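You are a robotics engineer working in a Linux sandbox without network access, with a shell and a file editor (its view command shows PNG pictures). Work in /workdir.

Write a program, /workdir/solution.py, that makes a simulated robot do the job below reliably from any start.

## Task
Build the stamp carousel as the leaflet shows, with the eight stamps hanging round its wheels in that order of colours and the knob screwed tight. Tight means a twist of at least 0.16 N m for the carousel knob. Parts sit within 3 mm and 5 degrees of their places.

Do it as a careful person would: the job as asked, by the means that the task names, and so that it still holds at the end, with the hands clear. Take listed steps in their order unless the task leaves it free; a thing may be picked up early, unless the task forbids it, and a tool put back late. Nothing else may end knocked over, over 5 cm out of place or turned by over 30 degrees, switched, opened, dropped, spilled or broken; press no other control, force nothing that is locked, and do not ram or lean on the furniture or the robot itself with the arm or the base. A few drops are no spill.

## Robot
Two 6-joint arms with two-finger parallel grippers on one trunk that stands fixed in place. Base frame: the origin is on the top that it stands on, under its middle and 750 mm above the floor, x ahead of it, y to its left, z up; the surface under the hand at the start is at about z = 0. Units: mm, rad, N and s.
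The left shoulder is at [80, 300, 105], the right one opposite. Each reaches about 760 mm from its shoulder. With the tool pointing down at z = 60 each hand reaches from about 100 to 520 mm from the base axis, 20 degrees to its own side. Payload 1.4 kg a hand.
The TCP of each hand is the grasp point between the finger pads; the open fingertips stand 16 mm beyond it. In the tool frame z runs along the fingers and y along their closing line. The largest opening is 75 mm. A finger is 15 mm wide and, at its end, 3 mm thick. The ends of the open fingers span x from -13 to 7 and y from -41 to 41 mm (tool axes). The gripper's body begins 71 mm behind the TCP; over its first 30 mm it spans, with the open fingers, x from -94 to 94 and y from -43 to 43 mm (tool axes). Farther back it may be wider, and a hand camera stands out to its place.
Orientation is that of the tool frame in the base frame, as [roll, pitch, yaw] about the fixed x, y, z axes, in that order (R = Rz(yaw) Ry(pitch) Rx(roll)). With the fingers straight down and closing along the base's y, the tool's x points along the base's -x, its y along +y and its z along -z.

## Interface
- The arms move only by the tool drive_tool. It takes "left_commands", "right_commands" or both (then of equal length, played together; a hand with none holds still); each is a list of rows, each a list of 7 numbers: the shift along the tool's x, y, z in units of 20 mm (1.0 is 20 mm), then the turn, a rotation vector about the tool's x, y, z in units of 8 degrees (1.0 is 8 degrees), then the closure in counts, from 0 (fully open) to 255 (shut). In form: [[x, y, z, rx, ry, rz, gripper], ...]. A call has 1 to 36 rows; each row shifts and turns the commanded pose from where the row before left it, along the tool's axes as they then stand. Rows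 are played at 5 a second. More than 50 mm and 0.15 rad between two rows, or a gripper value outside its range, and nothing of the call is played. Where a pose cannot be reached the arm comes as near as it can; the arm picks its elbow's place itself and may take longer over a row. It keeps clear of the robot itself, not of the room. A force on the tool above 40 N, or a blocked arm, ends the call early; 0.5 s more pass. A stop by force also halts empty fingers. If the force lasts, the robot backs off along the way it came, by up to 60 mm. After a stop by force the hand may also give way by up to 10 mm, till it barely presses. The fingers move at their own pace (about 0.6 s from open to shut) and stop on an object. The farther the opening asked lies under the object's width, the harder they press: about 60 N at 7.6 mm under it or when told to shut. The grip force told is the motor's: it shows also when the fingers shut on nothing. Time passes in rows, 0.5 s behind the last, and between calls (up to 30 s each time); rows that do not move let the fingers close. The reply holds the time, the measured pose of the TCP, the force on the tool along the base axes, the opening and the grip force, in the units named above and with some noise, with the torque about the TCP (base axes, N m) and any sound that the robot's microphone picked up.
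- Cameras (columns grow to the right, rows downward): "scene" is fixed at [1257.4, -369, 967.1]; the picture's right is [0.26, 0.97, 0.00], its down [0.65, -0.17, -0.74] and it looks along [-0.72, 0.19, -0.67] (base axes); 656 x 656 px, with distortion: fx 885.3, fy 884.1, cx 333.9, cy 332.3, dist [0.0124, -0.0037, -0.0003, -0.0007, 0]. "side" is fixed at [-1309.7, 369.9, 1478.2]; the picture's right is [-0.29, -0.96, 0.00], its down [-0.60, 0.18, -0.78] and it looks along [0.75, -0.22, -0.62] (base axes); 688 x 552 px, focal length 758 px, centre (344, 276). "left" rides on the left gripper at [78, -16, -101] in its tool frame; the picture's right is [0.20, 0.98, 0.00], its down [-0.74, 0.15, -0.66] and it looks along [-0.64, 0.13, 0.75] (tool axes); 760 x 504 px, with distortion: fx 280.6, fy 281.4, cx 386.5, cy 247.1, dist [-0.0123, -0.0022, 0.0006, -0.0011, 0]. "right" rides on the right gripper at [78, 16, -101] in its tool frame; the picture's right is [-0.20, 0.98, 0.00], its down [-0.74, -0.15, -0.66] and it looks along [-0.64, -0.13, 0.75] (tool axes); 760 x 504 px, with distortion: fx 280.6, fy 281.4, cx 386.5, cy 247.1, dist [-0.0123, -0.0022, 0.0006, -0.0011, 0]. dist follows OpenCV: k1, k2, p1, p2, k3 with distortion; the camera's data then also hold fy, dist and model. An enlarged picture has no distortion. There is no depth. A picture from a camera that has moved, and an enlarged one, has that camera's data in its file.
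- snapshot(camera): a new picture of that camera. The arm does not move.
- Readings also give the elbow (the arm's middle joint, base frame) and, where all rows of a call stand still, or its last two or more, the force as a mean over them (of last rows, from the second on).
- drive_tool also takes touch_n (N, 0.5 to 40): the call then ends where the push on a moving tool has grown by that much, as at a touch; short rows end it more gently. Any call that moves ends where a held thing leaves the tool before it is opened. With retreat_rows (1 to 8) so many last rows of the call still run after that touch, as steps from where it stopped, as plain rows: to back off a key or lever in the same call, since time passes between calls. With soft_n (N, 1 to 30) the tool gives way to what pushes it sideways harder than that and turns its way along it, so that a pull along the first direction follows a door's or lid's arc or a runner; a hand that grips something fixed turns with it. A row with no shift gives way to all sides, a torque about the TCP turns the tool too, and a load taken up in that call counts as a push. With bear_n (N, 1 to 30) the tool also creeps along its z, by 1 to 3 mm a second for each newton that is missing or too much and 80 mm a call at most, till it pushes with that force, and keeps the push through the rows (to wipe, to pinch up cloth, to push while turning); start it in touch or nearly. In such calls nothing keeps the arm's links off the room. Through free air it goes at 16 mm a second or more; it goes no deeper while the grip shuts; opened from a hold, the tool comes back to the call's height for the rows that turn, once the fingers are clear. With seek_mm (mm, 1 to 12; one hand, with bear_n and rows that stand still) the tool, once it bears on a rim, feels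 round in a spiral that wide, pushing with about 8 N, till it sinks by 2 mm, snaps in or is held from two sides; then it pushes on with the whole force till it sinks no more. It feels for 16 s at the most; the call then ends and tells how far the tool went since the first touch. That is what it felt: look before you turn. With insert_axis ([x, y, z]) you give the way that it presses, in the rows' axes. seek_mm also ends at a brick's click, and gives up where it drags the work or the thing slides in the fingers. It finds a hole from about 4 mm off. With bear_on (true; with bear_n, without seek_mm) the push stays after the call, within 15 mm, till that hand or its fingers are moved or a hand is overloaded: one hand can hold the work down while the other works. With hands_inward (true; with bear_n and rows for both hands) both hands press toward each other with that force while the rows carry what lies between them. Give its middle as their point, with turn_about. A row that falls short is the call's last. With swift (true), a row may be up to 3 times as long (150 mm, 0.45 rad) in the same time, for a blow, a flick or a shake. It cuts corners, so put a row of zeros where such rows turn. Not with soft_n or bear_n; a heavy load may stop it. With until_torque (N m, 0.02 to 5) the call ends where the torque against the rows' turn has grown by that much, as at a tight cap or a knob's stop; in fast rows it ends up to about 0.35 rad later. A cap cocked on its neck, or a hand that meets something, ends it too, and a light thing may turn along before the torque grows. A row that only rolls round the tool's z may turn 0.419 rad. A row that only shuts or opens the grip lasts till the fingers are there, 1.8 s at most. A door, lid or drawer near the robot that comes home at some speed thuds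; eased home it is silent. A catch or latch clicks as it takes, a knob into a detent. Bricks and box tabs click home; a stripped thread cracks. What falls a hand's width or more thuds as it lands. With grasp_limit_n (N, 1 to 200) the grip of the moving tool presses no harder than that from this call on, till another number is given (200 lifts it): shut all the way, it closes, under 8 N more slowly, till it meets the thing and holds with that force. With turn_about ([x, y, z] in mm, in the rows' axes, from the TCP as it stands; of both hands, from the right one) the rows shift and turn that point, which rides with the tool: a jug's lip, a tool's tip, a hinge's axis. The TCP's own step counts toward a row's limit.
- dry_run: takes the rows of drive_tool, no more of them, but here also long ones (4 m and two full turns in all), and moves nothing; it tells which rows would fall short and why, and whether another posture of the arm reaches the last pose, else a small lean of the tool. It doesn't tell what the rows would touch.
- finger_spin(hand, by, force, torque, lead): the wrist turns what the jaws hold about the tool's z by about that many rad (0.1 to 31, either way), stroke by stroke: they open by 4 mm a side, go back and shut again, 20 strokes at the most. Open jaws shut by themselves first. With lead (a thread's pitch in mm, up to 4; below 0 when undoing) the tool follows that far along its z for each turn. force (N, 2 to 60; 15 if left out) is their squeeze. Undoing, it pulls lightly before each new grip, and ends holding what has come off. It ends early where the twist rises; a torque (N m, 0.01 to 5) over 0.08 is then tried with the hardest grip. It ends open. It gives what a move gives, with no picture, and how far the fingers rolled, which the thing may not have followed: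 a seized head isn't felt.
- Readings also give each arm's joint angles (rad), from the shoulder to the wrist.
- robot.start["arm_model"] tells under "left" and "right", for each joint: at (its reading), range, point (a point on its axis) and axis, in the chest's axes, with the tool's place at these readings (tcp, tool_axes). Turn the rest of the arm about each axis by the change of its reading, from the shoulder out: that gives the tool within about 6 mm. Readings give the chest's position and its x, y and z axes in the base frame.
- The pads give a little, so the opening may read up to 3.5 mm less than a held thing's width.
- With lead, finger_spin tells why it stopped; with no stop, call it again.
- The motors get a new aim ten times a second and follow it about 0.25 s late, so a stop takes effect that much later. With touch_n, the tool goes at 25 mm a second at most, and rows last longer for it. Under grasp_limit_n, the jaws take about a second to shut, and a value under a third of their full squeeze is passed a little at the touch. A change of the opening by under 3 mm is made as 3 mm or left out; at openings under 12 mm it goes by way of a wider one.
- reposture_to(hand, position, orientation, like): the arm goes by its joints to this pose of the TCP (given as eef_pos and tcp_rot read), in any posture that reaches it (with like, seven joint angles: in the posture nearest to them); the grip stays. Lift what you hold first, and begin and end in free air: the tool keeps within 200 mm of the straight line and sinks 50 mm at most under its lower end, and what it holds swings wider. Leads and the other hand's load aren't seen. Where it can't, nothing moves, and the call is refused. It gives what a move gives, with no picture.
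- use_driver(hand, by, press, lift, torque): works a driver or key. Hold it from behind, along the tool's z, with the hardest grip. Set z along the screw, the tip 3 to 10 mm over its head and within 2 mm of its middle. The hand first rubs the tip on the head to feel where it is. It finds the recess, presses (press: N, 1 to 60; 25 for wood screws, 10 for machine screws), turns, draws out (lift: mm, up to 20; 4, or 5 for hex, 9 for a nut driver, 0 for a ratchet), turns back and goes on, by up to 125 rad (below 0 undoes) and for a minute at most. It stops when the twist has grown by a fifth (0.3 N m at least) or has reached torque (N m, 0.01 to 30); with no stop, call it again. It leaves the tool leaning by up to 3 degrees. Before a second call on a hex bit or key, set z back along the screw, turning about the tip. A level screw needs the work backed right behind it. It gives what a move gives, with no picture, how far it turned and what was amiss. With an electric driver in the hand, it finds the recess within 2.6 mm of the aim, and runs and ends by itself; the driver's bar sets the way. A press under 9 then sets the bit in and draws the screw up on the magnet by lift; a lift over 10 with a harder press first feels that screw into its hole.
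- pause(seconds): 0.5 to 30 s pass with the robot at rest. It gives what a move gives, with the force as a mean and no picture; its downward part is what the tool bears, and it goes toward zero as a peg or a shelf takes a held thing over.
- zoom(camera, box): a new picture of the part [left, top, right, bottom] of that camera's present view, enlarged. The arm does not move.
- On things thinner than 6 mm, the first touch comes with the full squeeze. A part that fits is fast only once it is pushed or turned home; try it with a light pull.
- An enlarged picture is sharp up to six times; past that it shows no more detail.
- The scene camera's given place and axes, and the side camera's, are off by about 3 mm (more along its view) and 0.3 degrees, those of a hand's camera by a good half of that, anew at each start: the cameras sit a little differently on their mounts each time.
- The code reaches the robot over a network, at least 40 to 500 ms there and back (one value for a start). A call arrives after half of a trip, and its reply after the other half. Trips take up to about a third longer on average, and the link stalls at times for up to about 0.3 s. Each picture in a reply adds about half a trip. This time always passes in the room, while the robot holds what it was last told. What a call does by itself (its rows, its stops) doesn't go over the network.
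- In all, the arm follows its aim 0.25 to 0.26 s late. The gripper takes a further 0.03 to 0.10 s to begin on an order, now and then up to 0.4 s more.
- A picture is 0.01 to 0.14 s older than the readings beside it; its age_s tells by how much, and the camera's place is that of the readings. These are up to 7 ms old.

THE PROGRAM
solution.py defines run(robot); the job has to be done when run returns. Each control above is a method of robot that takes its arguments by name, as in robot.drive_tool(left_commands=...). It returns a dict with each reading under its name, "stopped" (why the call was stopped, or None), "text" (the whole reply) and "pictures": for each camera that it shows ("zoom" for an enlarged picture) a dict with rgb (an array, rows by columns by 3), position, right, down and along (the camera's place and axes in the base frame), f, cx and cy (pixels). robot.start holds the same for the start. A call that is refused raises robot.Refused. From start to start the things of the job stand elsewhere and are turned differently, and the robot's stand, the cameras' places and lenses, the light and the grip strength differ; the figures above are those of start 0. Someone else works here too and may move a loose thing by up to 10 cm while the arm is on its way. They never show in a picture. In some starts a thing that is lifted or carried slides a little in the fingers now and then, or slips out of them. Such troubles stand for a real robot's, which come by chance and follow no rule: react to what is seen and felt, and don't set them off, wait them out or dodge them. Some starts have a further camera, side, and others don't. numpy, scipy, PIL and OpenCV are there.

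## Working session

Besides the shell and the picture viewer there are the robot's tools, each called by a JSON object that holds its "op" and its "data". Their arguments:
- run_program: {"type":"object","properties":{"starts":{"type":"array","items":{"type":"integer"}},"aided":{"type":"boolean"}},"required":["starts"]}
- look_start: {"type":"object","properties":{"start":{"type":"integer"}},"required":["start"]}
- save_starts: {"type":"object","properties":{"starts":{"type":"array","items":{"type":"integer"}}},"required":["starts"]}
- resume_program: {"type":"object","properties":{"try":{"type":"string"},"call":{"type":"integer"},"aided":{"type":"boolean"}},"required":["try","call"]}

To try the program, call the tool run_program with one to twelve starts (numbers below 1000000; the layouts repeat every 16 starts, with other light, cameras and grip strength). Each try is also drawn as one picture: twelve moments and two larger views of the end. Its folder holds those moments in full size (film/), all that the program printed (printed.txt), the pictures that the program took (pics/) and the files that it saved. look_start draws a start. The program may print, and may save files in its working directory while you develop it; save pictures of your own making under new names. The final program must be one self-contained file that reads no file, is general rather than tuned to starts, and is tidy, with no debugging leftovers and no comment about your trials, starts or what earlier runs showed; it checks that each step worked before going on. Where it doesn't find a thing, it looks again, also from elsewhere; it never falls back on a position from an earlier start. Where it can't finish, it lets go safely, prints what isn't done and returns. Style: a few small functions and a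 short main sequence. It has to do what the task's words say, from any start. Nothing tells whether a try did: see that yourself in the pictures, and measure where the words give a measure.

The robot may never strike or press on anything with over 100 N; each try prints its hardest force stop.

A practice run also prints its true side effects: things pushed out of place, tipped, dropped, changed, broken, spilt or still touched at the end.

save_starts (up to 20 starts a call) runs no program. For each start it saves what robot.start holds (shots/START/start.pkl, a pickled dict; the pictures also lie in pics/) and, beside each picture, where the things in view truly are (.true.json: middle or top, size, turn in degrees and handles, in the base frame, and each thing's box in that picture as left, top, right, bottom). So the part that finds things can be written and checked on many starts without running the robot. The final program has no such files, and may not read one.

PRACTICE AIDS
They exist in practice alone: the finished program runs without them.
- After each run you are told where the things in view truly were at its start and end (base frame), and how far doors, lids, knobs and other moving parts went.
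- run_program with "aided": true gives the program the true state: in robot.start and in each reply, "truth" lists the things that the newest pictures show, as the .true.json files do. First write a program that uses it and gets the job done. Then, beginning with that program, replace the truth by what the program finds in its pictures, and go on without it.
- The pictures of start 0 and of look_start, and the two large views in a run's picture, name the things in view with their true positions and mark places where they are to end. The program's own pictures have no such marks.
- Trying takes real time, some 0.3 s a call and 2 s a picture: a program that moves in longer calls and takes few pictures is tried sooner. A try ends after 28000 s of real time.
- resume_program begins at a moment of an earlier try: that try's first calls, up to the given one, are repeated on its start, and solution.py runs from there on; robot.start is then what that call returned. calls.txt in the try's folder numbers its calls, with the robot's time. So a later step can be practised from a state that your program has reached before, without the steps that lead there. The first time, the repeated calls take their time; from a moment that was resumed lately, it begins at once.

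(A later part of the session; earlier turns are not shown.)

```bash
cd /workdir; head -50 runs/003_start1/printed.txt
```

```text
/workdir/runs/003_start1 ['.link', 'solution.py', 'printed.txt', 'pics'] True 2
0.0 [396.9, -295.6, 119.1] [3.135, -0.033, 3.136] [0.0, -0.4, 0.0] [0.02, -0.02, 0.03] 74.9 None ['scene', 'right', 'left', 'side']
0.9 [396.9, -295.4, 119.1] [3.135, -0.033, 3.136] [-0.4, 0.5, 0.4] [0.01, 0.0, -0.04] 74.9 None []
time: 0.9
left_eef_pos: [305.1, 295.6, 130.3]
left_tcp_rot: [-3.133, -0.014, -3.141]
left_ft_force: [0.1, 0.2, 0.4]
left_mean force: [-0.08, 0.22, 0.27]
left_ft_torque: [0.02, 0.0, 0.0]
left_finger_gap: 74.9
left_gripper_force: 0.0
left_joint angles: [0.01, 0.077, 0.0, 1.728, 1.351, 1.562, 0.01]
left_elbow: [100.1, 299.9, 368.0]
right_eef_pos: [396.9, -295.4, 119.1]
right_tcp_rot: [3.135, -0.033, 3.136]
right_ft_force: [-0.4, 0.5, 0.4]
right_mean force: [0.19, 0.0, -0.14]
right_ft_torque: [0.01, 0.0, -0.04]
right_finger_gap: 74.9
right_gripper_force: 0.1
right_joint angles: [0.007, 0.461, 0.0, 1.286, 1.428, 1.562, 0.012]
right_elbow: [196.9, -298.8, 342.1]
right joints allow a turn about the tool's z of: [2.094, -2.094]
chest position: [-0.1, -0.1, 105.1]
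chest axes: [[1.0, 0.0, 0.0], [0.0, 1.0, 0.0], [0.0, 0.0, 1.0]]
0.6127586364746094
1.9 [396.9, -295.4, 119.1] [3.135, -0.033, 3.136] [0.0, 0.3, 0.1] [0.01, 0.03, 0.0] 74.9 None []
3.0 [396.9, -295.4, 119.1] [3.135, -0.033, 3.136] [0.1, -0.3, 0.6] [-0.04, 0.0, 0.0] 74.9 None []
4.0 [397.0, -295.4, 119.1] [3.135, -0.033, 3.136] [0.2, 0.5, 0.1] [-0.03, -0.03, 0.01] 74.9 None []
5.0 [396.7, -295.5, 145.3] [3.134, -0.024, 3.136] [-0.6, 0.7, -0.3] [0.01, 0.0, 0.04] 74.9 None []
6.0 [396.8, -295.6, 145.3] [3.134, -0.023, 3.136] [-1.2, 0.4, -0.4] [-0.01, 0.0, -0.04] 74.9 None []
7.0 [396.9, -295.6, 145.3] [3.134, -0.023, 3.136] [-0.6, 0.2, 0.4] [0.01, -0.01, -0.02] 74.9 None []
8.0 [396.9, -295.2, 145.4] [3.134, -0.026, 3.136] [-0.6, -0.8, -0.7] [0.01, -0.01, 0.0] 74.9 None []
9.0 [396.9, -294.5, 145.5] [3.133, -0.026, 3.138] [-1.1, -1.4, -0.7] [-0.01, 0.0, 0.03] 74.9 None []
10.0 [397.1, -294.1, 145.4] [3.133, -0.026, 3.14] [-0.3, 0.6, -0.9] [-0.02, 0.02, 0.05] 74.9 None []
11.0 [397.2, -293.7, 145.4] [3.133, -0.026, 3.14] [-1.2, -0.2, -0.2] [0.01, 0.0, 0.02] 74.9 None []
12.0 [397.0, -292.9, 145.6] [3.133, -0.026, 3.138] [-1.8, -0.2, -0.6] [0.04, 0.01, 0.01] 74.9 None []
13.0 [397.2, -291.7, 145.6] [3.133, -0.028, 3.14] [-1.6, -0.1, -0.5] [0.0, -0.01, -0.03] 74.9 None []
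14.0 [397.3, -291.2, 145.7] [3.133, -0.027, 3.14] [-0.6, -0.3, -0.8] [-0.01, -0.02, 0.03] 74.9 None []
15.0 [397.2, -291.1, 145.7] [3.133, -0.027, 3.14] [-0.9, -0.9, -0.3] [0.03, 0.03, -0.01] 74.9 None []
16.0 [396.2, -290.6, 144.6] [3.135, -0.03, 3.138] [0.9, 0.3, -0.4] [0.01, 0.0, 0.05] 74.9 None []
17.0 [394.9, -290.9, 143.5] [3.134, -0.037, 3.138] [0.7, -1.3, 0.1] [0.01, -0.01, 0.02] 74.9 None []
18.0 [393.1, -291.0, 141.9] [3.135, -0.045, 3.14] [1.5, -0.2, 0.2] [-0.03, 0.02, 0.0] 74.9 None []
19.0 [391.9, -290.8, 141.8] [3.135, -0.045, 3.14] [1.0, -0.2, 0.6] [0.0, 0.02, 0.03] 74.9 None []
20.0 [392.0, -290.8, 141.3] [3.135, -0.047, 3.138] [1.9, -0.1, 0.5] [0.04, 0.02, 0.0] 74.9 None []
21.0 [391.8, -290.9, 139.3] [3.135, -0.049, 3.138] [0.9, -0.2, 0.2] [-0.01, 0.03, 0.01] 74.9 None []
22.0 [391.7, -291.0, 138.4] [3.135, -0.047, 3.138] [1.4, -0.3, -0.3] [-0.03, 0.01, 0.02] 74.9 None []
23.0 [391.3, -290.8, 137.6] [3.135, -0.047, 3.14] [1.0, -1.0, 1.4] [-0.02, 0.0, 0.0] 74.9 None []
24.0 [391.7, -290.8, 137.1] [3.135, -0.045, 3.14] [3.2, -1.2, 0.6] [-0.02, 0.02, 0.0] 74.9 None []
25.0 [391.9, -291.1, 136.0] [3.134, -0.047, 3.138] [1.6, -0.1, 1.5] [0.0, 0.0, 0.01] 74.9 None []
```

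```bash
mkdir -p /workdir/dev; cd /workdir/dev; cat > k0.py <<'EOF'
import pickle, numpy as np
from scipy.spatial.transform import Rotation as Ro
np.set_printoptions(precision=3,suppress=True)
for s in (0,1,4,10):
  d=pickle.load(open(f'../shots/{s}/start.pkl','rb'))
  for h in ('left','right'):
    m=d['arm_model'][h]
    P=np.array(m['point']);A=np.array(m['axis']);q=np.array(m['at']);tcp=np.array(m['tcp']);T=np.array(m['tool_axes']).T
    # undo to canonical q
    q0=np.array([0,0,0,np.pi/2,0,np.pi/2,0])
    for j in (0,1,3,4,5,6):
        R=Ro.from_rotvec(A[j]/np.linalg.norm(A[j])*(q0[j]-q[j])).as_matrix()
        c=P[j].copy()
        for k in range(j+1,7):
            P[k]=c+R@(P[k]-c);A[k]=R@A[k]
        tcp=c+R@(tcp-c);T=R@T
    print(s,h,d['chest position']); 
    if s==0: print(P,A,T, sep='\n')
    print(tcp,P[3],P[4],P[6])
EOF
python3 k0.py
```

```text
0 left [-0.0, -0.0, 105.0]
[[ 60.    300.    -40.9  ]
 [ 80.001 299.995   0.   ]
 [ 80.001 299.995   0.   ]
 [ 80.041 300.005 264.069]
 [325.053 299.965 324.026]
 [399.019 300.026 363.435]
 [434.313 300.004 323.955]]
[[ 0.  0. -1.]
 [ 0.  1.  0.]
 [ 0.  0.  0.]
 [ 0.  1. -0.]
 [ 0.  1. -0.]
 [ 0. -0.  1.]
 [-1. -0.  0.]]
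[[-0.  0.  1.]
 [-0.  1.  0.]
 [-1. -0. -0.]]
[565.309 300.002 279.97 ] [ 80.041 300.005 264.069] [325.053 299.965 324.026] [434.313 300.004 323.955]
0 right [-0.0, -0.0, 105.0]
[[  60.    -300.     -40.9  ]
 [  80.001 -299.992   -0.   ]
 [  80.001 -299.992   -0.   ]
 [  80.008 -300.006  263.994]
 [ 324.981 -300.022  324.016]
 [ 398.948 -299.98   363.524]
 [ 434.248 -299.987  324.033]]
[[ 0.  0.  1.]
 [ 0.  1.  0.]
 [ 0.  0.  0.]
 [ 0.  1. -0.]
 [ 0.  1. -0.]
 [ 0. -0. -1.]
 [ 1. -0.  0.]]
[[ 0.  0.  1.]
 [ 0.  1. -0.]
 [-1.  0.  0.]]
[ 565.269 -300.059  280.088] [  80.008 -300.006  263.994] [ 324.981 -300.022  324.016] [ 434.248 -299.987  324.033]
1 left [-0.1, -0.1, 105.1]
[565.246 300.043 280.041] [ 80.011 300.001 263.989] [324.973 300.01  324.051] [434.286 300.002 324.038]
1 right [-0.1, -0.1, 105.1]
[ 565.274 -299.984  280.021] [  79.964 -299.972  264.038] [ 324.957 -299.929  323.987] [ 434.217 -299.968  324.048]
4 left [-0.0, 0.1, 105.1]
[565.248 299.947 280.024] [ 79.981 299.98  264.017] [324.994 299.924 324.022] [434.318 299.994 323.955]
4 right [-0.0, 0.1, 105.1]
[ 565.271 -299.967  280.035] [  80.007 -299.953  263.993] [ 325.027 -299.962  324.034] [ 434.284 -299.983  324.044]
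10 left [-0.0, -0.1, 105.0]
[565.322 299.991 280.011] [ 80.034 300.009 264.025] [325.03  300.023 324.027] [434.332 300.037 324.047]
10 right [-0.0, -0.1, 105.0]
[ 565.262 -299.924  280.052] [  80.014 -299.961  264.068] [ 324.94  -299.935  324.013] [ 434.261 -299.977  324.07 ]
```

```bash
cd /workdir/dev; cat > kin.py <<'EOF'
import numpy as np
from scipy.spatial.transform import Rotation as Ro
SIDE={'left':1,'right':-1}
T0=np.array([[0,0,1.],[0,1,0],[-1,0,0]])
LO=np.array([-2.58,-1.536,0.035,-1.536,-1.536,-2.059]); HI=np.array([2.58,2.059,3.054,1.536,1.536,2.059])
def rot(v): return Ro.from_rotvec(v).as_matrix()
def Rz(a): return rot([0,0,a])
def Ry(a): return rot([0,a,0])
def Rx(a): return rot([a,0,0])
def joints(hand,a):
    m=-SIDE[hand]
    return np.array([m*a[0],a[1],a[3],a[4],m*(a[5]-np.pi/2),m*a[6]])
def fk(hand,q,full=False):
    R=Rz(q[0]); b=np.array([60,300*SIDE[hand],105.])
    s=b+R@[20,0,0]; R=R@Ry(q[1]); e=s+R@[0,0,264]
    R=R@Ry(q[2]-np.pi/2); w=e+R@[245,0,60]
    R=R@Ry(q[3]); w2=w+R@[74,0,0]
    R=R@Rz(-q[4])@Rx(q[5])@T0
    p=w2+R@[44,0,166.3]
    return (p,R,[s,e,w,w2]) if full else (p,R)
def ik(hand,p,R):
    w2=np.asarray(p)-R@[44,0,166.3]-[60,300*SIDE[hand],105.]
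    q0=np.arctan2(w2[1],w2[0])
    M=Rz(-q0)@R@T0.T
    pitch=np.arctan2(-M[2,0],M[0,0]); q4=-np.arcsin(M[1,0]); q5=np.arctan2(-M[1,2],M[1,1])
    if pitch<-2: pitch+=2*np.pi
    r=np.hypot(w2[0],w2[1])-20-74*np.cos(pitch); z=w2[2]+74*np.sin(pitch)
    L=np.hypot(245,60); D=np.hypot(r,z)
    c=(D*D-264**2-L*L)/(2*264*L)
    if abs(c)>1: return None
    g=np.arccos(c)
    q1=np.arctan2(r,z)-np.arctan2(L*np.sin(g),264+L*np.cos(g))
    q2=g+np.arctan2(60,245)
    return np.array([q0,q1,q2,pitch-q1-q2+np.pi/2,q4,q5])
def margin(q): return -9 if q is None else min((q-LO).min(),(HI-q).min())
def pose(r,h): return np.array(r[h+'_eef_pos'],float),Ro.from_euler('xyz',r[h+'_tcp_rot']).as_matrix()
def tool(heading,tilt,lean=0,roll=0):
    return Rz(heading)@Ry(np.pi/2-tilt)@Rz(lean)@Rx(roll)@T0
if __name__=='__main__':
    import pickle
    np.set_printoptions(precision=3,suppress=True)
    for s in (0,10):
        d=pickle.load(open(f'../shots/{s}/start.pkl','rb'))
        for h in SIDE:
            q=joints(h,d[h+'_joint angles']); p,R=fk(h,q); p2,R2=pose(d,h)
            print(p-p2,Ro.from_matrix(R@R2.T).as_rotvec(),ik(h,p2,R2)-q)
    # max height by radial distance & tilt
    for tilt in (-45,-30,-15,0,5,10,15,20,30,45,60,90):
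        row=[]
        for r in range(100,750,50):
            zs=[z for z in range(0,500,5) if margin(ik('right',[60+r,-300,z],tool(0,np.radians(tilt))))>0]
            row.append(f'{zs[0]:3d}-{zs[-1]:3d}' if zs else '   -   ')
        print(f'{tilt:4d}',' '.join(row))
    print('r   ',' '.join(f'{r:7d}' for r in range(100,750,50)))
    for r in (250,300,350,375,400,425):
        best=[]
        for roll in range(-115,116,23):
            zs=[z for z in range(0,500,1) if margin(ik('right',[60+r,-300,z],tool(0,0,0,np.radians(roll))))>0]
            best.append(zs[-1] if zs else 0)
        print(r,best)
EOF
python3 kin.py
```

```text
[0.049 0.016 0.128] [ 0.    -0.002  0.001] [-0.     0.001 -0.     0.001  0.     0.001]
[-0.351 -0.269 -0.468] [ 0.002  0.001 -0.001] [ 0.002  0.    -0.002  0.001  0.002  0.001]
[-0.01   0.132 -0.066] [ 0.     0.001 -0.001] [ 0.    -0.001  0.     0.     0.001 -0.   ]
[-0.054  0.303 -0.32 ] [-0.     0.001  0.001] [-0.001 -0.001  0.    -0.     0.    -0.   ]
 -45   0- 80   0- 60   0- 25    -       -       -       -       -       -       -       -       -       -   
 -30   0-100   0- 95   0- 80   0- 55   0- 10    -       -       -       -       -       -       -       -   
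 -15   0-125   0-130   0-130   0-120   0- 95   0- 60    -       -       -       -       -       -       -   
   0   0-145   0-165   0-175   0-175   0-165   0-145   0-110   0- 50    -       -       -       -       -   
   5   0-155   0-180   0-195   0-195   0-190   0-170   0-140   0- 90    -       -       -       -       -   
  10   0-165   0-195   0-210   0-215   0-210   0-195   0-170   0-125   0- 45    -       -       -       -   
  15   0-180   0-210   0-230   0-235   0-235   0-225   0-200   0-160   0- 95    -       -       -       -   
  20   0-190   0-225   0-245   0-255   0-255   0-250   0-225   0-190   0-135   0- 25    -       -       -   
  30   0-225   0-265   0-290   0-300   0-305   0-300   0-280   0-250   0-200   0-130   0- 10    -       -   
  45  65-290   0-330   0-360   0-370   0-375   0-370   0-355   0-330   0-290   0-240   0-170   0- 60    -   
  60    -    100-410  35-435  20-445   0-445   0-440   0-425   0-400   0-370   0-330   0-280   0-210   0- 95
  90    -       -    220-495 150-495 140-495  85-495  75-495  55-495  20-495   0-485   0-445   0-395   0-330
r        100     150     200     250     300     350     400     450     500     550     600     650     700
250 [178, 179, 180, 179, 179, 178, 179, 179, 180, 179, 178]
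300 [179, 177, 175, 171, 169, 168, 169, 171, 175, 177, 179]
350 [171, 166, 160, 153, 149, 147, 149, 153, 160, 166, 171]
375 [163, 156, 148, 140, 134, 131, 134, 140, 148, 156, 163]
400 [153, 143, 132, 122, 114, 111, 114, 122, 132, 143, 153]
425 [139, 127, 113, 99, 89, 86, 89, 99, 113, 127, 139]
```

```bash
cd /workdir; cat > dev/base.py <<'EOF'
import sys; sys.path.insert(0,'/workdir/dev')
from kin import *
import numpy as np, cv2, pickle, time
np.set_printoptions(precision=2,suppress=True,linewidth=160)
def proj(c,p):
    d=np.array(p)-c['position']
    return np.array([c['f']*(d@c['right'])/(d@c['along'])+c['cx'],c['f']*(d@c['down'])/(d@c['along'])+c['cy']])
class Arm:
    def __init__(s,robot,h):
        s.robot,s.h=robot,h; s.r=robot.start; s.cmd=pose(s.r,h); s.grip=0; s.log=[]
    def q(s): return joints(s.h,s.r[s.h+'_joint angles'])
    def play(s,poses,**kw):
        rows=[];p,R=s.cmd
        for p2,R2 in poses:
            rows.append([*(R.T@(p2-p)/20),*(Ro.from_matrix(R.T@R2).as_rotvec()/np.radians(8)),s.grip]); p,R=p2,R2
        for i in range(0,len(rows),36):
            s.r=s.robot.drive_tool(**{s.h+'_commands':[[float(x) for x in r] for r in rows[i:i+36]]},**kw)
            if s.r['stopped']: print('STOP',s.r['stopped'])
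        s.cmd=(p,R)
        return s.r
    def movej(s,p,R,step=25):
        q0=ik(s.h,*s.cmd); q1=ik(s.h,p,R)
        assert margin(q1)>0,(q1,p)
        n=int(max(np.linalg.norm(s.cmd[0]-p)/step,np.abs(q1-q0).sum()/0.12))+1
        return s.play([fk(s.h,q0+(q1-q0)*t) for t in np.arange(1,n+1)/n])
    def line(s,p,R=None,step=10,**kw):
        p0,R0=s.cmd; R=R0 if R is None else R; p=np.array(p,float)
        v=Ro.from_matrix(R@R0.T).as_rotvec()
        n=int(max(np.linalg.norm(p-p0)/step,np.linalg.norm(v)/0.1))+1
        return s.play([(p0+(p-p0)*t,rot(v*t)@R0) for t in np.arange(1,n+1)/n],**kw)
    def show(s,tag=''):
        p,R=pose(s.r,s.h); qc=ik(s.h,*s.cmd)
        print(tag,s.r['time'],'p',p,'err',p-s.cmd[0],'rot',np.degrees(Ro.from_matrix(R@s.cmd[1].T).as_rotvec()),'dq',np.degrees(ik(s.h,p,R)-qc),'F',s.r[s.h+'_ft_force'],s.r[s.h+'_finger_gap'],s.r['stopped'])
def zoom(robot,cam,u,half):
    return robot.zoom(camera=cam,box=[float(u[0]-half),float(u[1]-half),float(u[0]+half),float(u[1]+half)])['pictures']['zoom']
EOF
cat > solution.py <<'EOF'
import sys; sys.path.insert(0,'/workdir/dev')
from base import *
def run(robot):
    a=Arm(robot,'right'); d=np.radians
    cam=robot.start['pictures']['scene']
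    a.show()
    for p,R in [([400,-300,140],tool(0,0)),([400,-300,250],tool(0,d(30))),([400,-300,140],tool(0,0)),([400,-300,119],tool(0,0)),([300,-300,140],tool(0,0)),([400,-300,140],tool(0,0)),([400,-400,140],tool(0,0)),([400,-300,140],tool(0,0)),([400,-300,140],tool(0,0,0,1)),([400,-300,140],tool(0,0)),([600,-300,200],tool(0,d(60))),([300,-200,250],tool(d(30),d(60))),([400,-300,130],tool(0,0))]:
        a.movej(np.array(p,float),R); a.show()
    u=proj(cam,[400,-300,230])
    # side on to the scene camera
    az=np.arctan2(-300-cam['position'][1],400-cam['position'][0])
    print(np.degrees(az))
    for roll in (-(az-np.pi/2),-(az-np.pi)-0.001,-az):
        roll=(roll+np.pi)%(2*np.pi)-np.pi
        try:
            a.movej(np.array([400,-300,130.]),tool(0,0,0,roll)); a.show()
        except AssertionError as e: print(e); continue
        zoom(robot,'scene',u,150)
    a.grip=255; a.line(a.cmd[0]); a.show()
    zoom(robot,'scene',u,150)
    robot.snapshot(camera='right')
    z=zoom(robot,'right',[386,240],60); print(z['rgb'].shape,z['f'],z['cx'],z['cy'])
    for g in (200,150,100,50,0):
        a.grip=g; a.line(a.cmd[0]); a.show(g)
EOF
```

```text
(no output)
```

{"op": "run_program", "data": {"starts": [1]}}

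```text
start 1: the program ran to its end; ended at 59 s after 28 calls; force stops 0; side effects: none; picture: runs/004_start1/film.png
truly, at the start (base frame, mm): carousel foot middle [324.0, -73.0, 91.0], turned -48.0 degrees; spacer tube middle [106.0, 92.0, 36.0], turned -45.0 degrees; large stamp wheel middle [253.0, 147.0, 19.0], turned -45.0 degrees; urgent stamp middle [440.0, -272.0, 43.0], turned -34.0 degrees; shipped stamp middle [62.0, 126.0, 35.0], turned -119.0 degrees; checked stamp middle [458.0, -362.0, 43.0], turned -34.0 degrees; draft stamp middle [107.0, 1.0, 43.0], turned -103.0 degrees; void stamp middle [103.0, -105.0, 14.0], turned 134.0 degrees; spacer tube middle [626.0, -272.0, 36.0], turned -65.0 degrees; small stamp wheel middle [536.0, -199.0, 19.0], turned -34.0 degrees; filed stamp middle [191.0, 59.0, 43.0], turned -89.0 degrees; received stamp middle [404.0, -326.0, 43.0], turned -34.0 degrees; export stamp middle [494.0, -308.0, 43.0], turned -34.0 degrees; carousel knob middle [665.0, -227.0, 20.0], turned 142.0 degrees; tape roll middle [403.0, 382.0, 24.0], turned -135.0 degrees; right stamp board middle [519.0, -270.0, 12.0], turned -34.0 degrees
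truly, at the end (base frame, mm): carousel foot middle [324.0, -73.0, 91.0], turned -48.0 degrees; spacer tube middle [106.0, 92.0, 36.0], turned -45.0 degrees; large stamp wheel middle [253.0, 147.0, 19.0], turned -45.0 degrees; urgent stamp middle [440.0, -272.0, 43.0], turned -34.0 degrees; shipped stamp middle [62.0, 126.0, 35.0], turned -119.0 degrees; checked stamp middle [458.0, -362.0, 43.0], turned -34.0 degrees; draft stamp middle [107.0, 1.0, 43.0], turned -103.0 degrees; void stamp middle [103.0, -105.0, 14.0], turned 134.0 degrees; spacer tube middle [626.0, -272.0, 36.0], turned -65.0 degrees; small stamp wheel middle [536.0, -199.0, 19.0], turned -34.0 degrees; filed stamp middle [191.0, 59.0, 43.0], turned -89.0 degrees; received stamp middle [404.0, -326.0, 43.0], turned -34.0 degrees; export stamp middle [494.0, -308.0, 43.0], turned -34.0 degrees; carousel knob middle [665.0, -227.0, 20.0], turned 142.0 degrees; tape roll middle [403.0, 382.0, 24.0], turned -135.0 degrees; right stamp board middle [519.0, -270.0, 12.0], turned -34.0 degrees
-1.7 -0.1  1. ] rot [ 0.09 -0.29 -0.15] dq [-0.07 -0.7   0.74 -0.33 -0.09  0.08] F [-1.2, -0.6, 0.2] 74.9 None
 13.2 p [ 398.5 -399.8  141.3] err [-1.5  0.2  1.3] rot [-0.21 -0.23 -0.15] dq [ 0.02 -0.65  0.64 -0.27  0.14  0.17] F [-1.7, 0.5, -0.8] 74.9 None
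 15.2 p [ 400.5 -301.3  136.6] err [ 0.5 -1.3 -3.4] rot [0.09 0.92 0.21] dq [-0.21  0.97 -0.48  0.42 -0.08 -0.41] F [1.5, 0.1, 0.8] 74.9 None
 18.1 p [ 401.1 -298.6  137.2] err [ 1.1  1.4 -2.8] rot [0.1  0.79 0.48] dq [ 0.26  1.03 -0.7   0.46 -0.02 -0.22] F [1.3, 0.3, 1.0] 74.9 None
 21.3 p [ 398.  -301.   141.2] err [-2.  -1.   1.2] rot [ 0.02 -0.17 -0.61] dq [-0.23 -0.65  0.64 -0.16 -0.02  0.38] F [-2.0, 0.3, -1.9] 74.9 None
 24.9 p [ 601.6 -300.3  194.9] err [ 1.6 -0.3 -5.1] rot [ 0.22  0.87 -0.  ] dq [-0.1   0.92 -0.7   0.65 -0.2   0.14] F [1.1, 0.6, 0.0] 74.9 None
 30.3 p [ 303.6 -201.4  255.3] err [ 3.6 -1.4  5.3] rot [ 0.12 -0.64 -0.61] dq [-0.39  0.5  -0.93 -0.23  0.22  0.06] F [1.1, -0.7, 0.3] 74.9 None
 36.7 p [ 398.9 -298.2  131. ] err [-1.1  1.8  1. ] rot [ 0.38 -0.4   0.49] dq [ 0.16 -0.66  0.66 -0.4  -0.38 -0.33] F [-1.8, -1.2, -1.8] 74.9 None
112.51393398248963
 38.3 p [ 401.9 -300.5  131.1] err [ 1.9 -0.5  1.1] rot [ 0.45 -0.56 -0.59] dq [-0.34 -0.06 -0.29 -0.24 -0.43  0.26] F [0.4, 0.1, 0.5] 74.9 None
 42.8 p [ 400.6 -298.6  127.2] err [ 0.6  1.4 -2.8] rot [0.28 0.65 0.82] dq [ 0.19  0.86 -0.44  0.26 -0.2  -0.63] F [1.7, 0.9, 0.9] 74.9 None
 50.0 p [ 400.5 -300.5  127.2] err [ 0.5 -0.5 -2.8] rot [ 0.23  0.5  -0.29] dq [-0.23  0.57 -0.13  0.03 -0.29  0.06] F [1.5, 0.2, 0.2] 74.9 None
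 51.9 p [ 400.4 -300.3  127.2] err [ 0.4 -0.3 -2.8] rot [ 0.23  0.5  -0.18] dq [-0.2   0.54 -0.08  0.02 -0.29 -0.02] F [0.6, -0.4, -1.0] 0.0 None
(505, 760, 3) 1180.5 381.7 282.2
200 54.4 p [ 400.4 -300.2  127.2] err [ 0.4 -0.2 -2.8] rot [ 0.23  0.5  -0.18] dq [-0.18  0.54 -0.09  0.02 -0.29 -0.01] F [0.8, 0.5, 0.9] 16.0 None
150 55.6 p [ 400.3 -300.2  127.2] err [ 0.3 -0.2 -2.8] rot [ 0.23  0.5  -0.18] dq [-0.18  0.52 -0.06  0.01 -0.29 -0.  ] F [0.7, -0.2, -0.7] 30.8 None
100 56.8 p [ 400.3 -300.2  127.2] err [ 0.3 -0.2 -2.8] rot [ 0.23  0.5  -0.18] dq [-0.18  0.52 -0.06  0.01 -0.29 -0.  ] F [0.4, -0.9, 1.1] 46.0 None
50 58.0 p [ 400.3 -300.2  127.2] err [ 0.3 -0.2 -2.8] rot [ 0.23  0.5  -0.18] dq [-0.18  0.52 -0.06  0.01 -0.29 -0.  ] F [0.4, 0.2, -0.1] 60.1 None
0 59.2 p [ 400.3 -300.1  127.2] err [ 0.3 -0.1 -2.8] rot [ 0.23  0.5  -0.18] dq [-0.16  0.52 -0.06  0.01 -0.29  0.01] F [0.8, -0.4, 0.5] 74.9 None
```

```bash
cd /workdir; head -8 runs/004_start1/printed.txt; ls runs/004_start1/pics/*.png; cat > dev/mont.py <<'EOF'
import sys,cv2,numpy as np
# mont.py out cols width files...
out,cols,w=sys.argv[1],int(sys.argv[2]),int(sys.argv[3])
ims=[]
for f in sys.argv[4:]:
    a=cv2.imread(f); a=cv2.resize(a,(w,int(a.shape[0]*w/a.shape[1])),interpolation=cv2.INTER_AREA)
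    cv2.putText(a,f.split('/')[-1][:-4],(3,14),0,0.45,(255,0,255),1); ims.append(a)
h=max(a.shape[0] for a in ims)
ims=[np.pad(a,((0,h-a.shape[0]),(0,0),(0,0))) for a in ims]
while len(ims)%cols: ims.append(np.zeros_like(ims[0]))
cv2.imwrite(out,np.vstack([np.hstack(ims[i:i+cols]) for i in range(0,len(ims),cols)]))
EOF
python3 dev/mont.py /tmp/a.png 2 656 runs/004_start1/pics/0[12]*.png
```

```text
 0.0 p [ 396.9 -295.6  119.1] err [0. 0. 0.] rot [0. 0. 0.] dq [0. 0. 0. 0. 0. 0.] F [0.0, -0.4, 0.0] 74.9 None
 1.1 p [ 399.6 -297.7  135.8] err [-0.4  2.3 -4.2] rot [0.38 0.92 0.03] dq [ 0.18  0.71  0.09  0.11 -0.38  0.15] F [-0.4, 0.1, -1.2] 74.9 None
 3.1 p [ 400.6 -299.7  247.7] err [ 0.6  0.3 -2.3] rot [ 0.38  0.78 -0.11] dq [-0.14  0.7  -0.43  0.51 -0.35  0.16] F [1.8, 1.0, 1.4] 74.9 None
 5.1 p [ 398.7 -299.7  141.7] err [-1.3  0.3  1.7] rot [ 0.09 -0.23 -0.09] dq [-0.01 -0.51  0.32 -0.03 -0.09  0.09] F [-0.7, -0.9, -0.3] 74.9 None
 6.3 p [ 400.3 -299.7  122.6] err [0.3 0.3 3.6] rot [ 0.09 -0.23 -0.09] dq [-0.01 -0.1  -0.71  0.59 -0.09  0.09] F [0.9, -0.2, 0.1] 74.9 None
 8.5 p [ 301.3 -300.   139.4] err [ 1.3  0.  -0.6] rot [ 0.09  0.63 -0.09] dq [-0.07  0.85 -0.65  0.43 -0.09  0.02] F [0.9, -0.7, 0.6] 74.9 None
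 11.2 p [ 398.3 -300.1  141. ] err [-1.7 -0.1  1. ] rot [ 0.09 -0.29 -0.15] dq [-0.07 -0.7   0.74 -0.33 -0.09  0.08] F [-1.2, -0.6, 0.2] 74.9 None
 13.2 p [ 398.5 -399.8  141.3] err [-1.5  0.2  1.3] rot [-0.21 -0.23 -0.15] dq [ 0.02 -0.65  0.64 -0.27  0.14  0.17] F [-1.7, 0.5, -0.8] 74.9 None
runs/004_start1/pics/000_left.png
runs/004_start1/pics/000_right.png
runs/004_start1/pics/000_scene.png
runs/004_start1/pics/000_side.png
runs/004_start1/pics/021_zoom.png
runs/004_start1/pics/024_zoom.png
runs/004_start1/pics/027_zoom.png
runs/004_start1/pics/029_zoom.png
runs/004_start1/pics/030_right.png
runs/004_start1/pics/031_zoom.png
```

View /tmp/a.png

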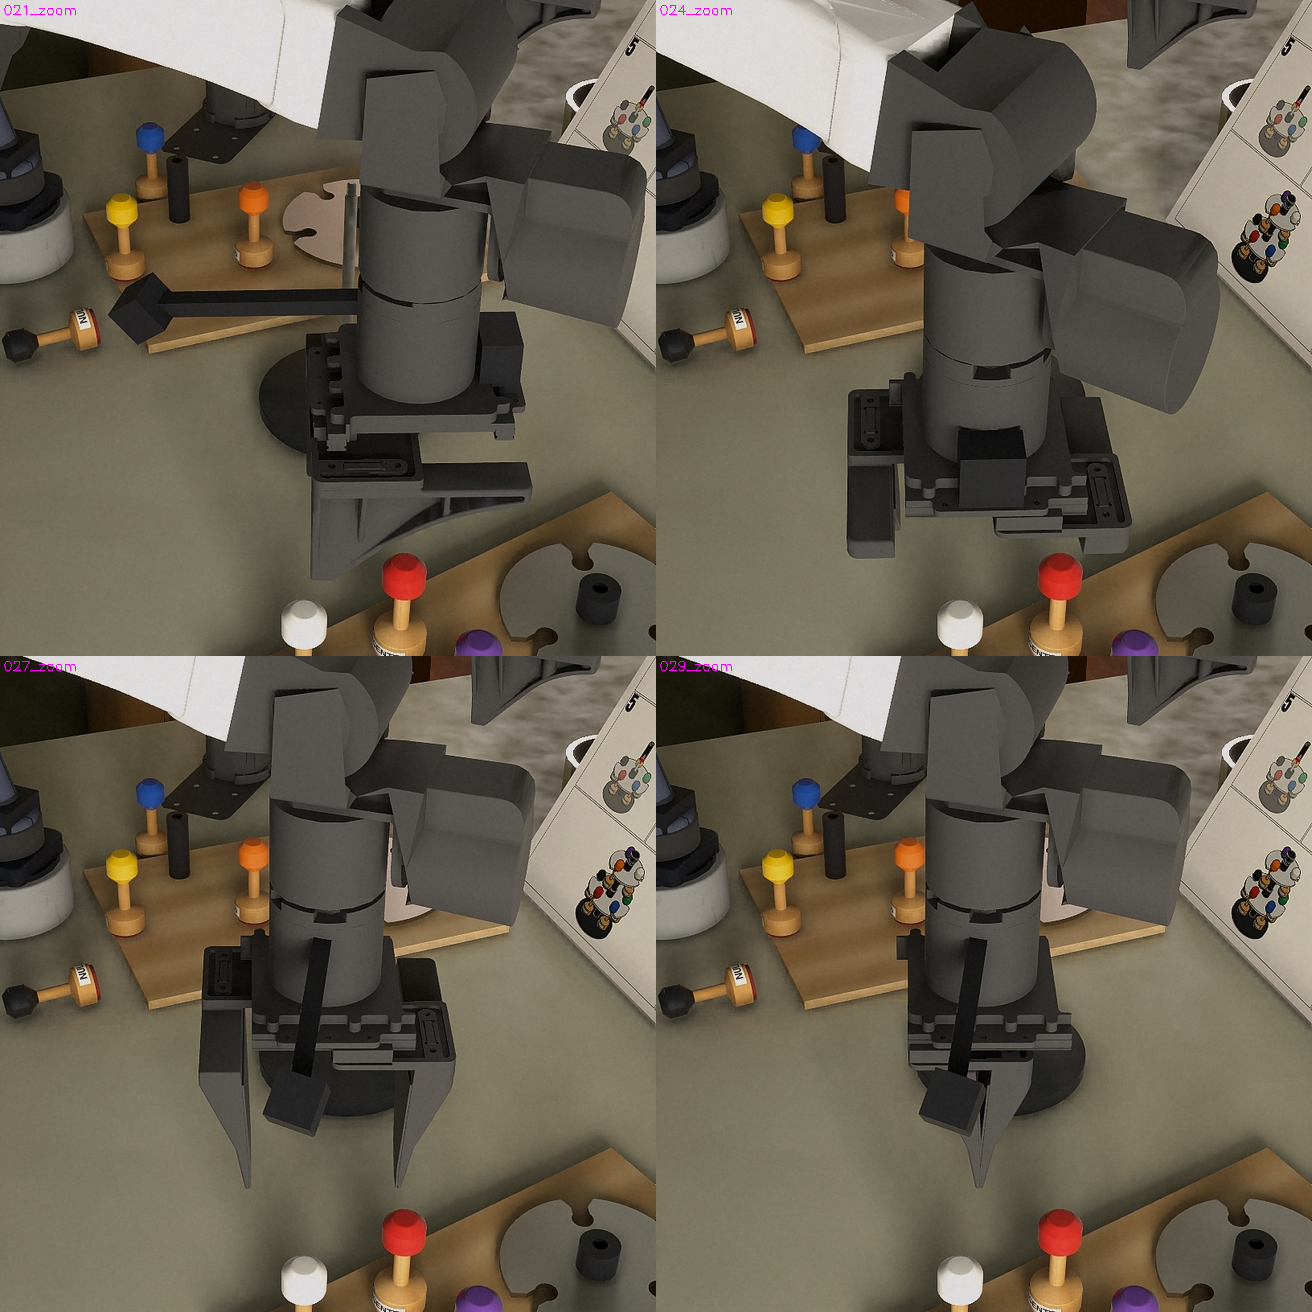

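```bash
cd /workdir; cat >> dev/base.py <<'EOF'
def closeup(robot,cam,c,p,size):
    u=proj(c,p); d=(np.array(p)-c['position'])@c['along']
    half=max(size/2*c['f']/d,20)
    if cam in SIDE:
        return robot.zoom(camera=cam,box=[float(u[0]-half*1.5),float(u[1]-half),float(u[0]+half*1.5),float(u[1]+half)])['pictures']['zoom']
    return zoom(robot,cam,u,half)
EOF
cat > solution.py <<'EOF'
import sys; sys.path.insert(0,'/workdir/dev')
from base import *
def run(robot):
    c=robot.start['pictures']['scene']
    closeup(robot,'scene',c,[225,24,43],120)
    closeup(robot,'scene',c,[238,172,19],170)
    closeup(robot,'scene',c,[540,-169,19],140)
    closeup(robot,'scene',c,[376,-35,170],100)
    closeup(robot,'scene',c,[376,-35,20],140)
    closeup(robot,'scene',c,[572,-275,20],100)
    a=Arm(robot,'right'); d=np.radians
    a.movej(np.array([400,-300,250.]),tool(0,d(45)))
    a.movej(np.array([380,-200,250.]),tool(d(45),d(45)))
    a.movej(np.array([330,-110,200.]),tool(d(45),d(45)))
    c=robot.snapshot(camera='right')['pictures']['right']
    closeup(robot,'right',c,[376,-35,170],50)
EOF
```

```text
(no output)
```

{"op": "run_program", "data": {"starts": [5]}}

```text
start 5: the program ran to its end; ended at 14 s after 11 calls; force stops 0; side effects: none; picture: runs/005_start5/film.png
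truly, at the start (base frame, mm): carousel foot middle [376.0, -35.0, 91.0], turned -135.0 degrees; spacer tube middle [201.0, 75.0, 36.0], turned -89.0 degrees; large stamp wheel middle [238.0, 172.0, 19.0], turned -36.0 degrees; urgent stamp middle [432.0, -222.0, 43.0], turned -45.0 degrees; shipped stamp middle [187.0, -11.0, 43.0], turned -36.0 degrees; checked stamp middle [641.0, -203.0, 43.0], turned 127.0 degrees; draft stamp middle [225.0, 24.0, 43.0], turned 12.0 degrees; void stamp middle [151.0, 80.0, 43.0], turned 59.0 degrees; spacer tube middle [504.0, -334.0, 36.0], turned -45.0 degrees; small stamp wheel middle [540.0, -169.0, 19.0], turned -45.0 degrees; filed stamp middle [97.0, -83.0, 14.0], turned -31.0 degrees; received stamp middle [387.0, -268.0, 43.0], turned -45.0 degrees; export stamp middle [712.0, -249.0, 35.0], turned -50.0 degrees; carousel knob middle [572.0, -275.0, 20.0], turned -45.0 degrees; tape roll middle [403.0, 382.0, 24.0], turned -135.0 degrees; right stamp board middle [510.0, -235.0, 12.0], turned -45.0 degrees
truly, at the end (base frame, mm): carousel foot middle [376.0, -35.0, 91.0], turned -135.0 degrees; spacer tube middle [201.0, 75.0, 36.0], turned -89.0 degrees; large stamp wheel middle [238.0, 172.0, 19.0], turned -36.0 degrees; urgent stamp middle [432.0, -222.0, 43.0], turned -45.0 degrees; shipped stamp middle [187.0, -11.0, 43.0], turned -36.0 degrees; checked stamp middle [641.0, -203.0, 43.0], turned 127.0 degrees; draft stamp middle [225.0, 24.0, 43.0], turned 12.0 degrees; void stamp middle [151.0, 80.0, 43.0], turned 59.0 degrees; spacer tube middle [504.0, -334.0, 36.0], turned -45.0 degrees; small stamp wheel middle [540.0, -169.0, 19.0], turned -45.0 degrees; filed stamp middle [97.0, -83.0, 14.0],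 turned -31.0 degrees; received stamp middle [387.0, -268.0, 43.0], turned -45.0 degrees; export stamp middle [712.0, -249.0, 35.0], turned -50.0 degrees; carousel knob middle [572.0, -275.0, 20.0], turned -45.0 degrees; tape roll middle [403.0, 382.0, 24.0], turned -135.0 degrees; left stamp board middle [198.0, 117.0, 12.0], turned -36.0 degrees
```

```bash
cd /workdir; python3 dev/mont.py /tmp/a.png 2 656 $(ls runs/005_start5/pics/*zoom.png | head -4);  python3 dev/mont.py /tmp/b.png 2 656 $(ls runs/005_start5/pics/*.png | tail -4)
```

```text
(no output)
```

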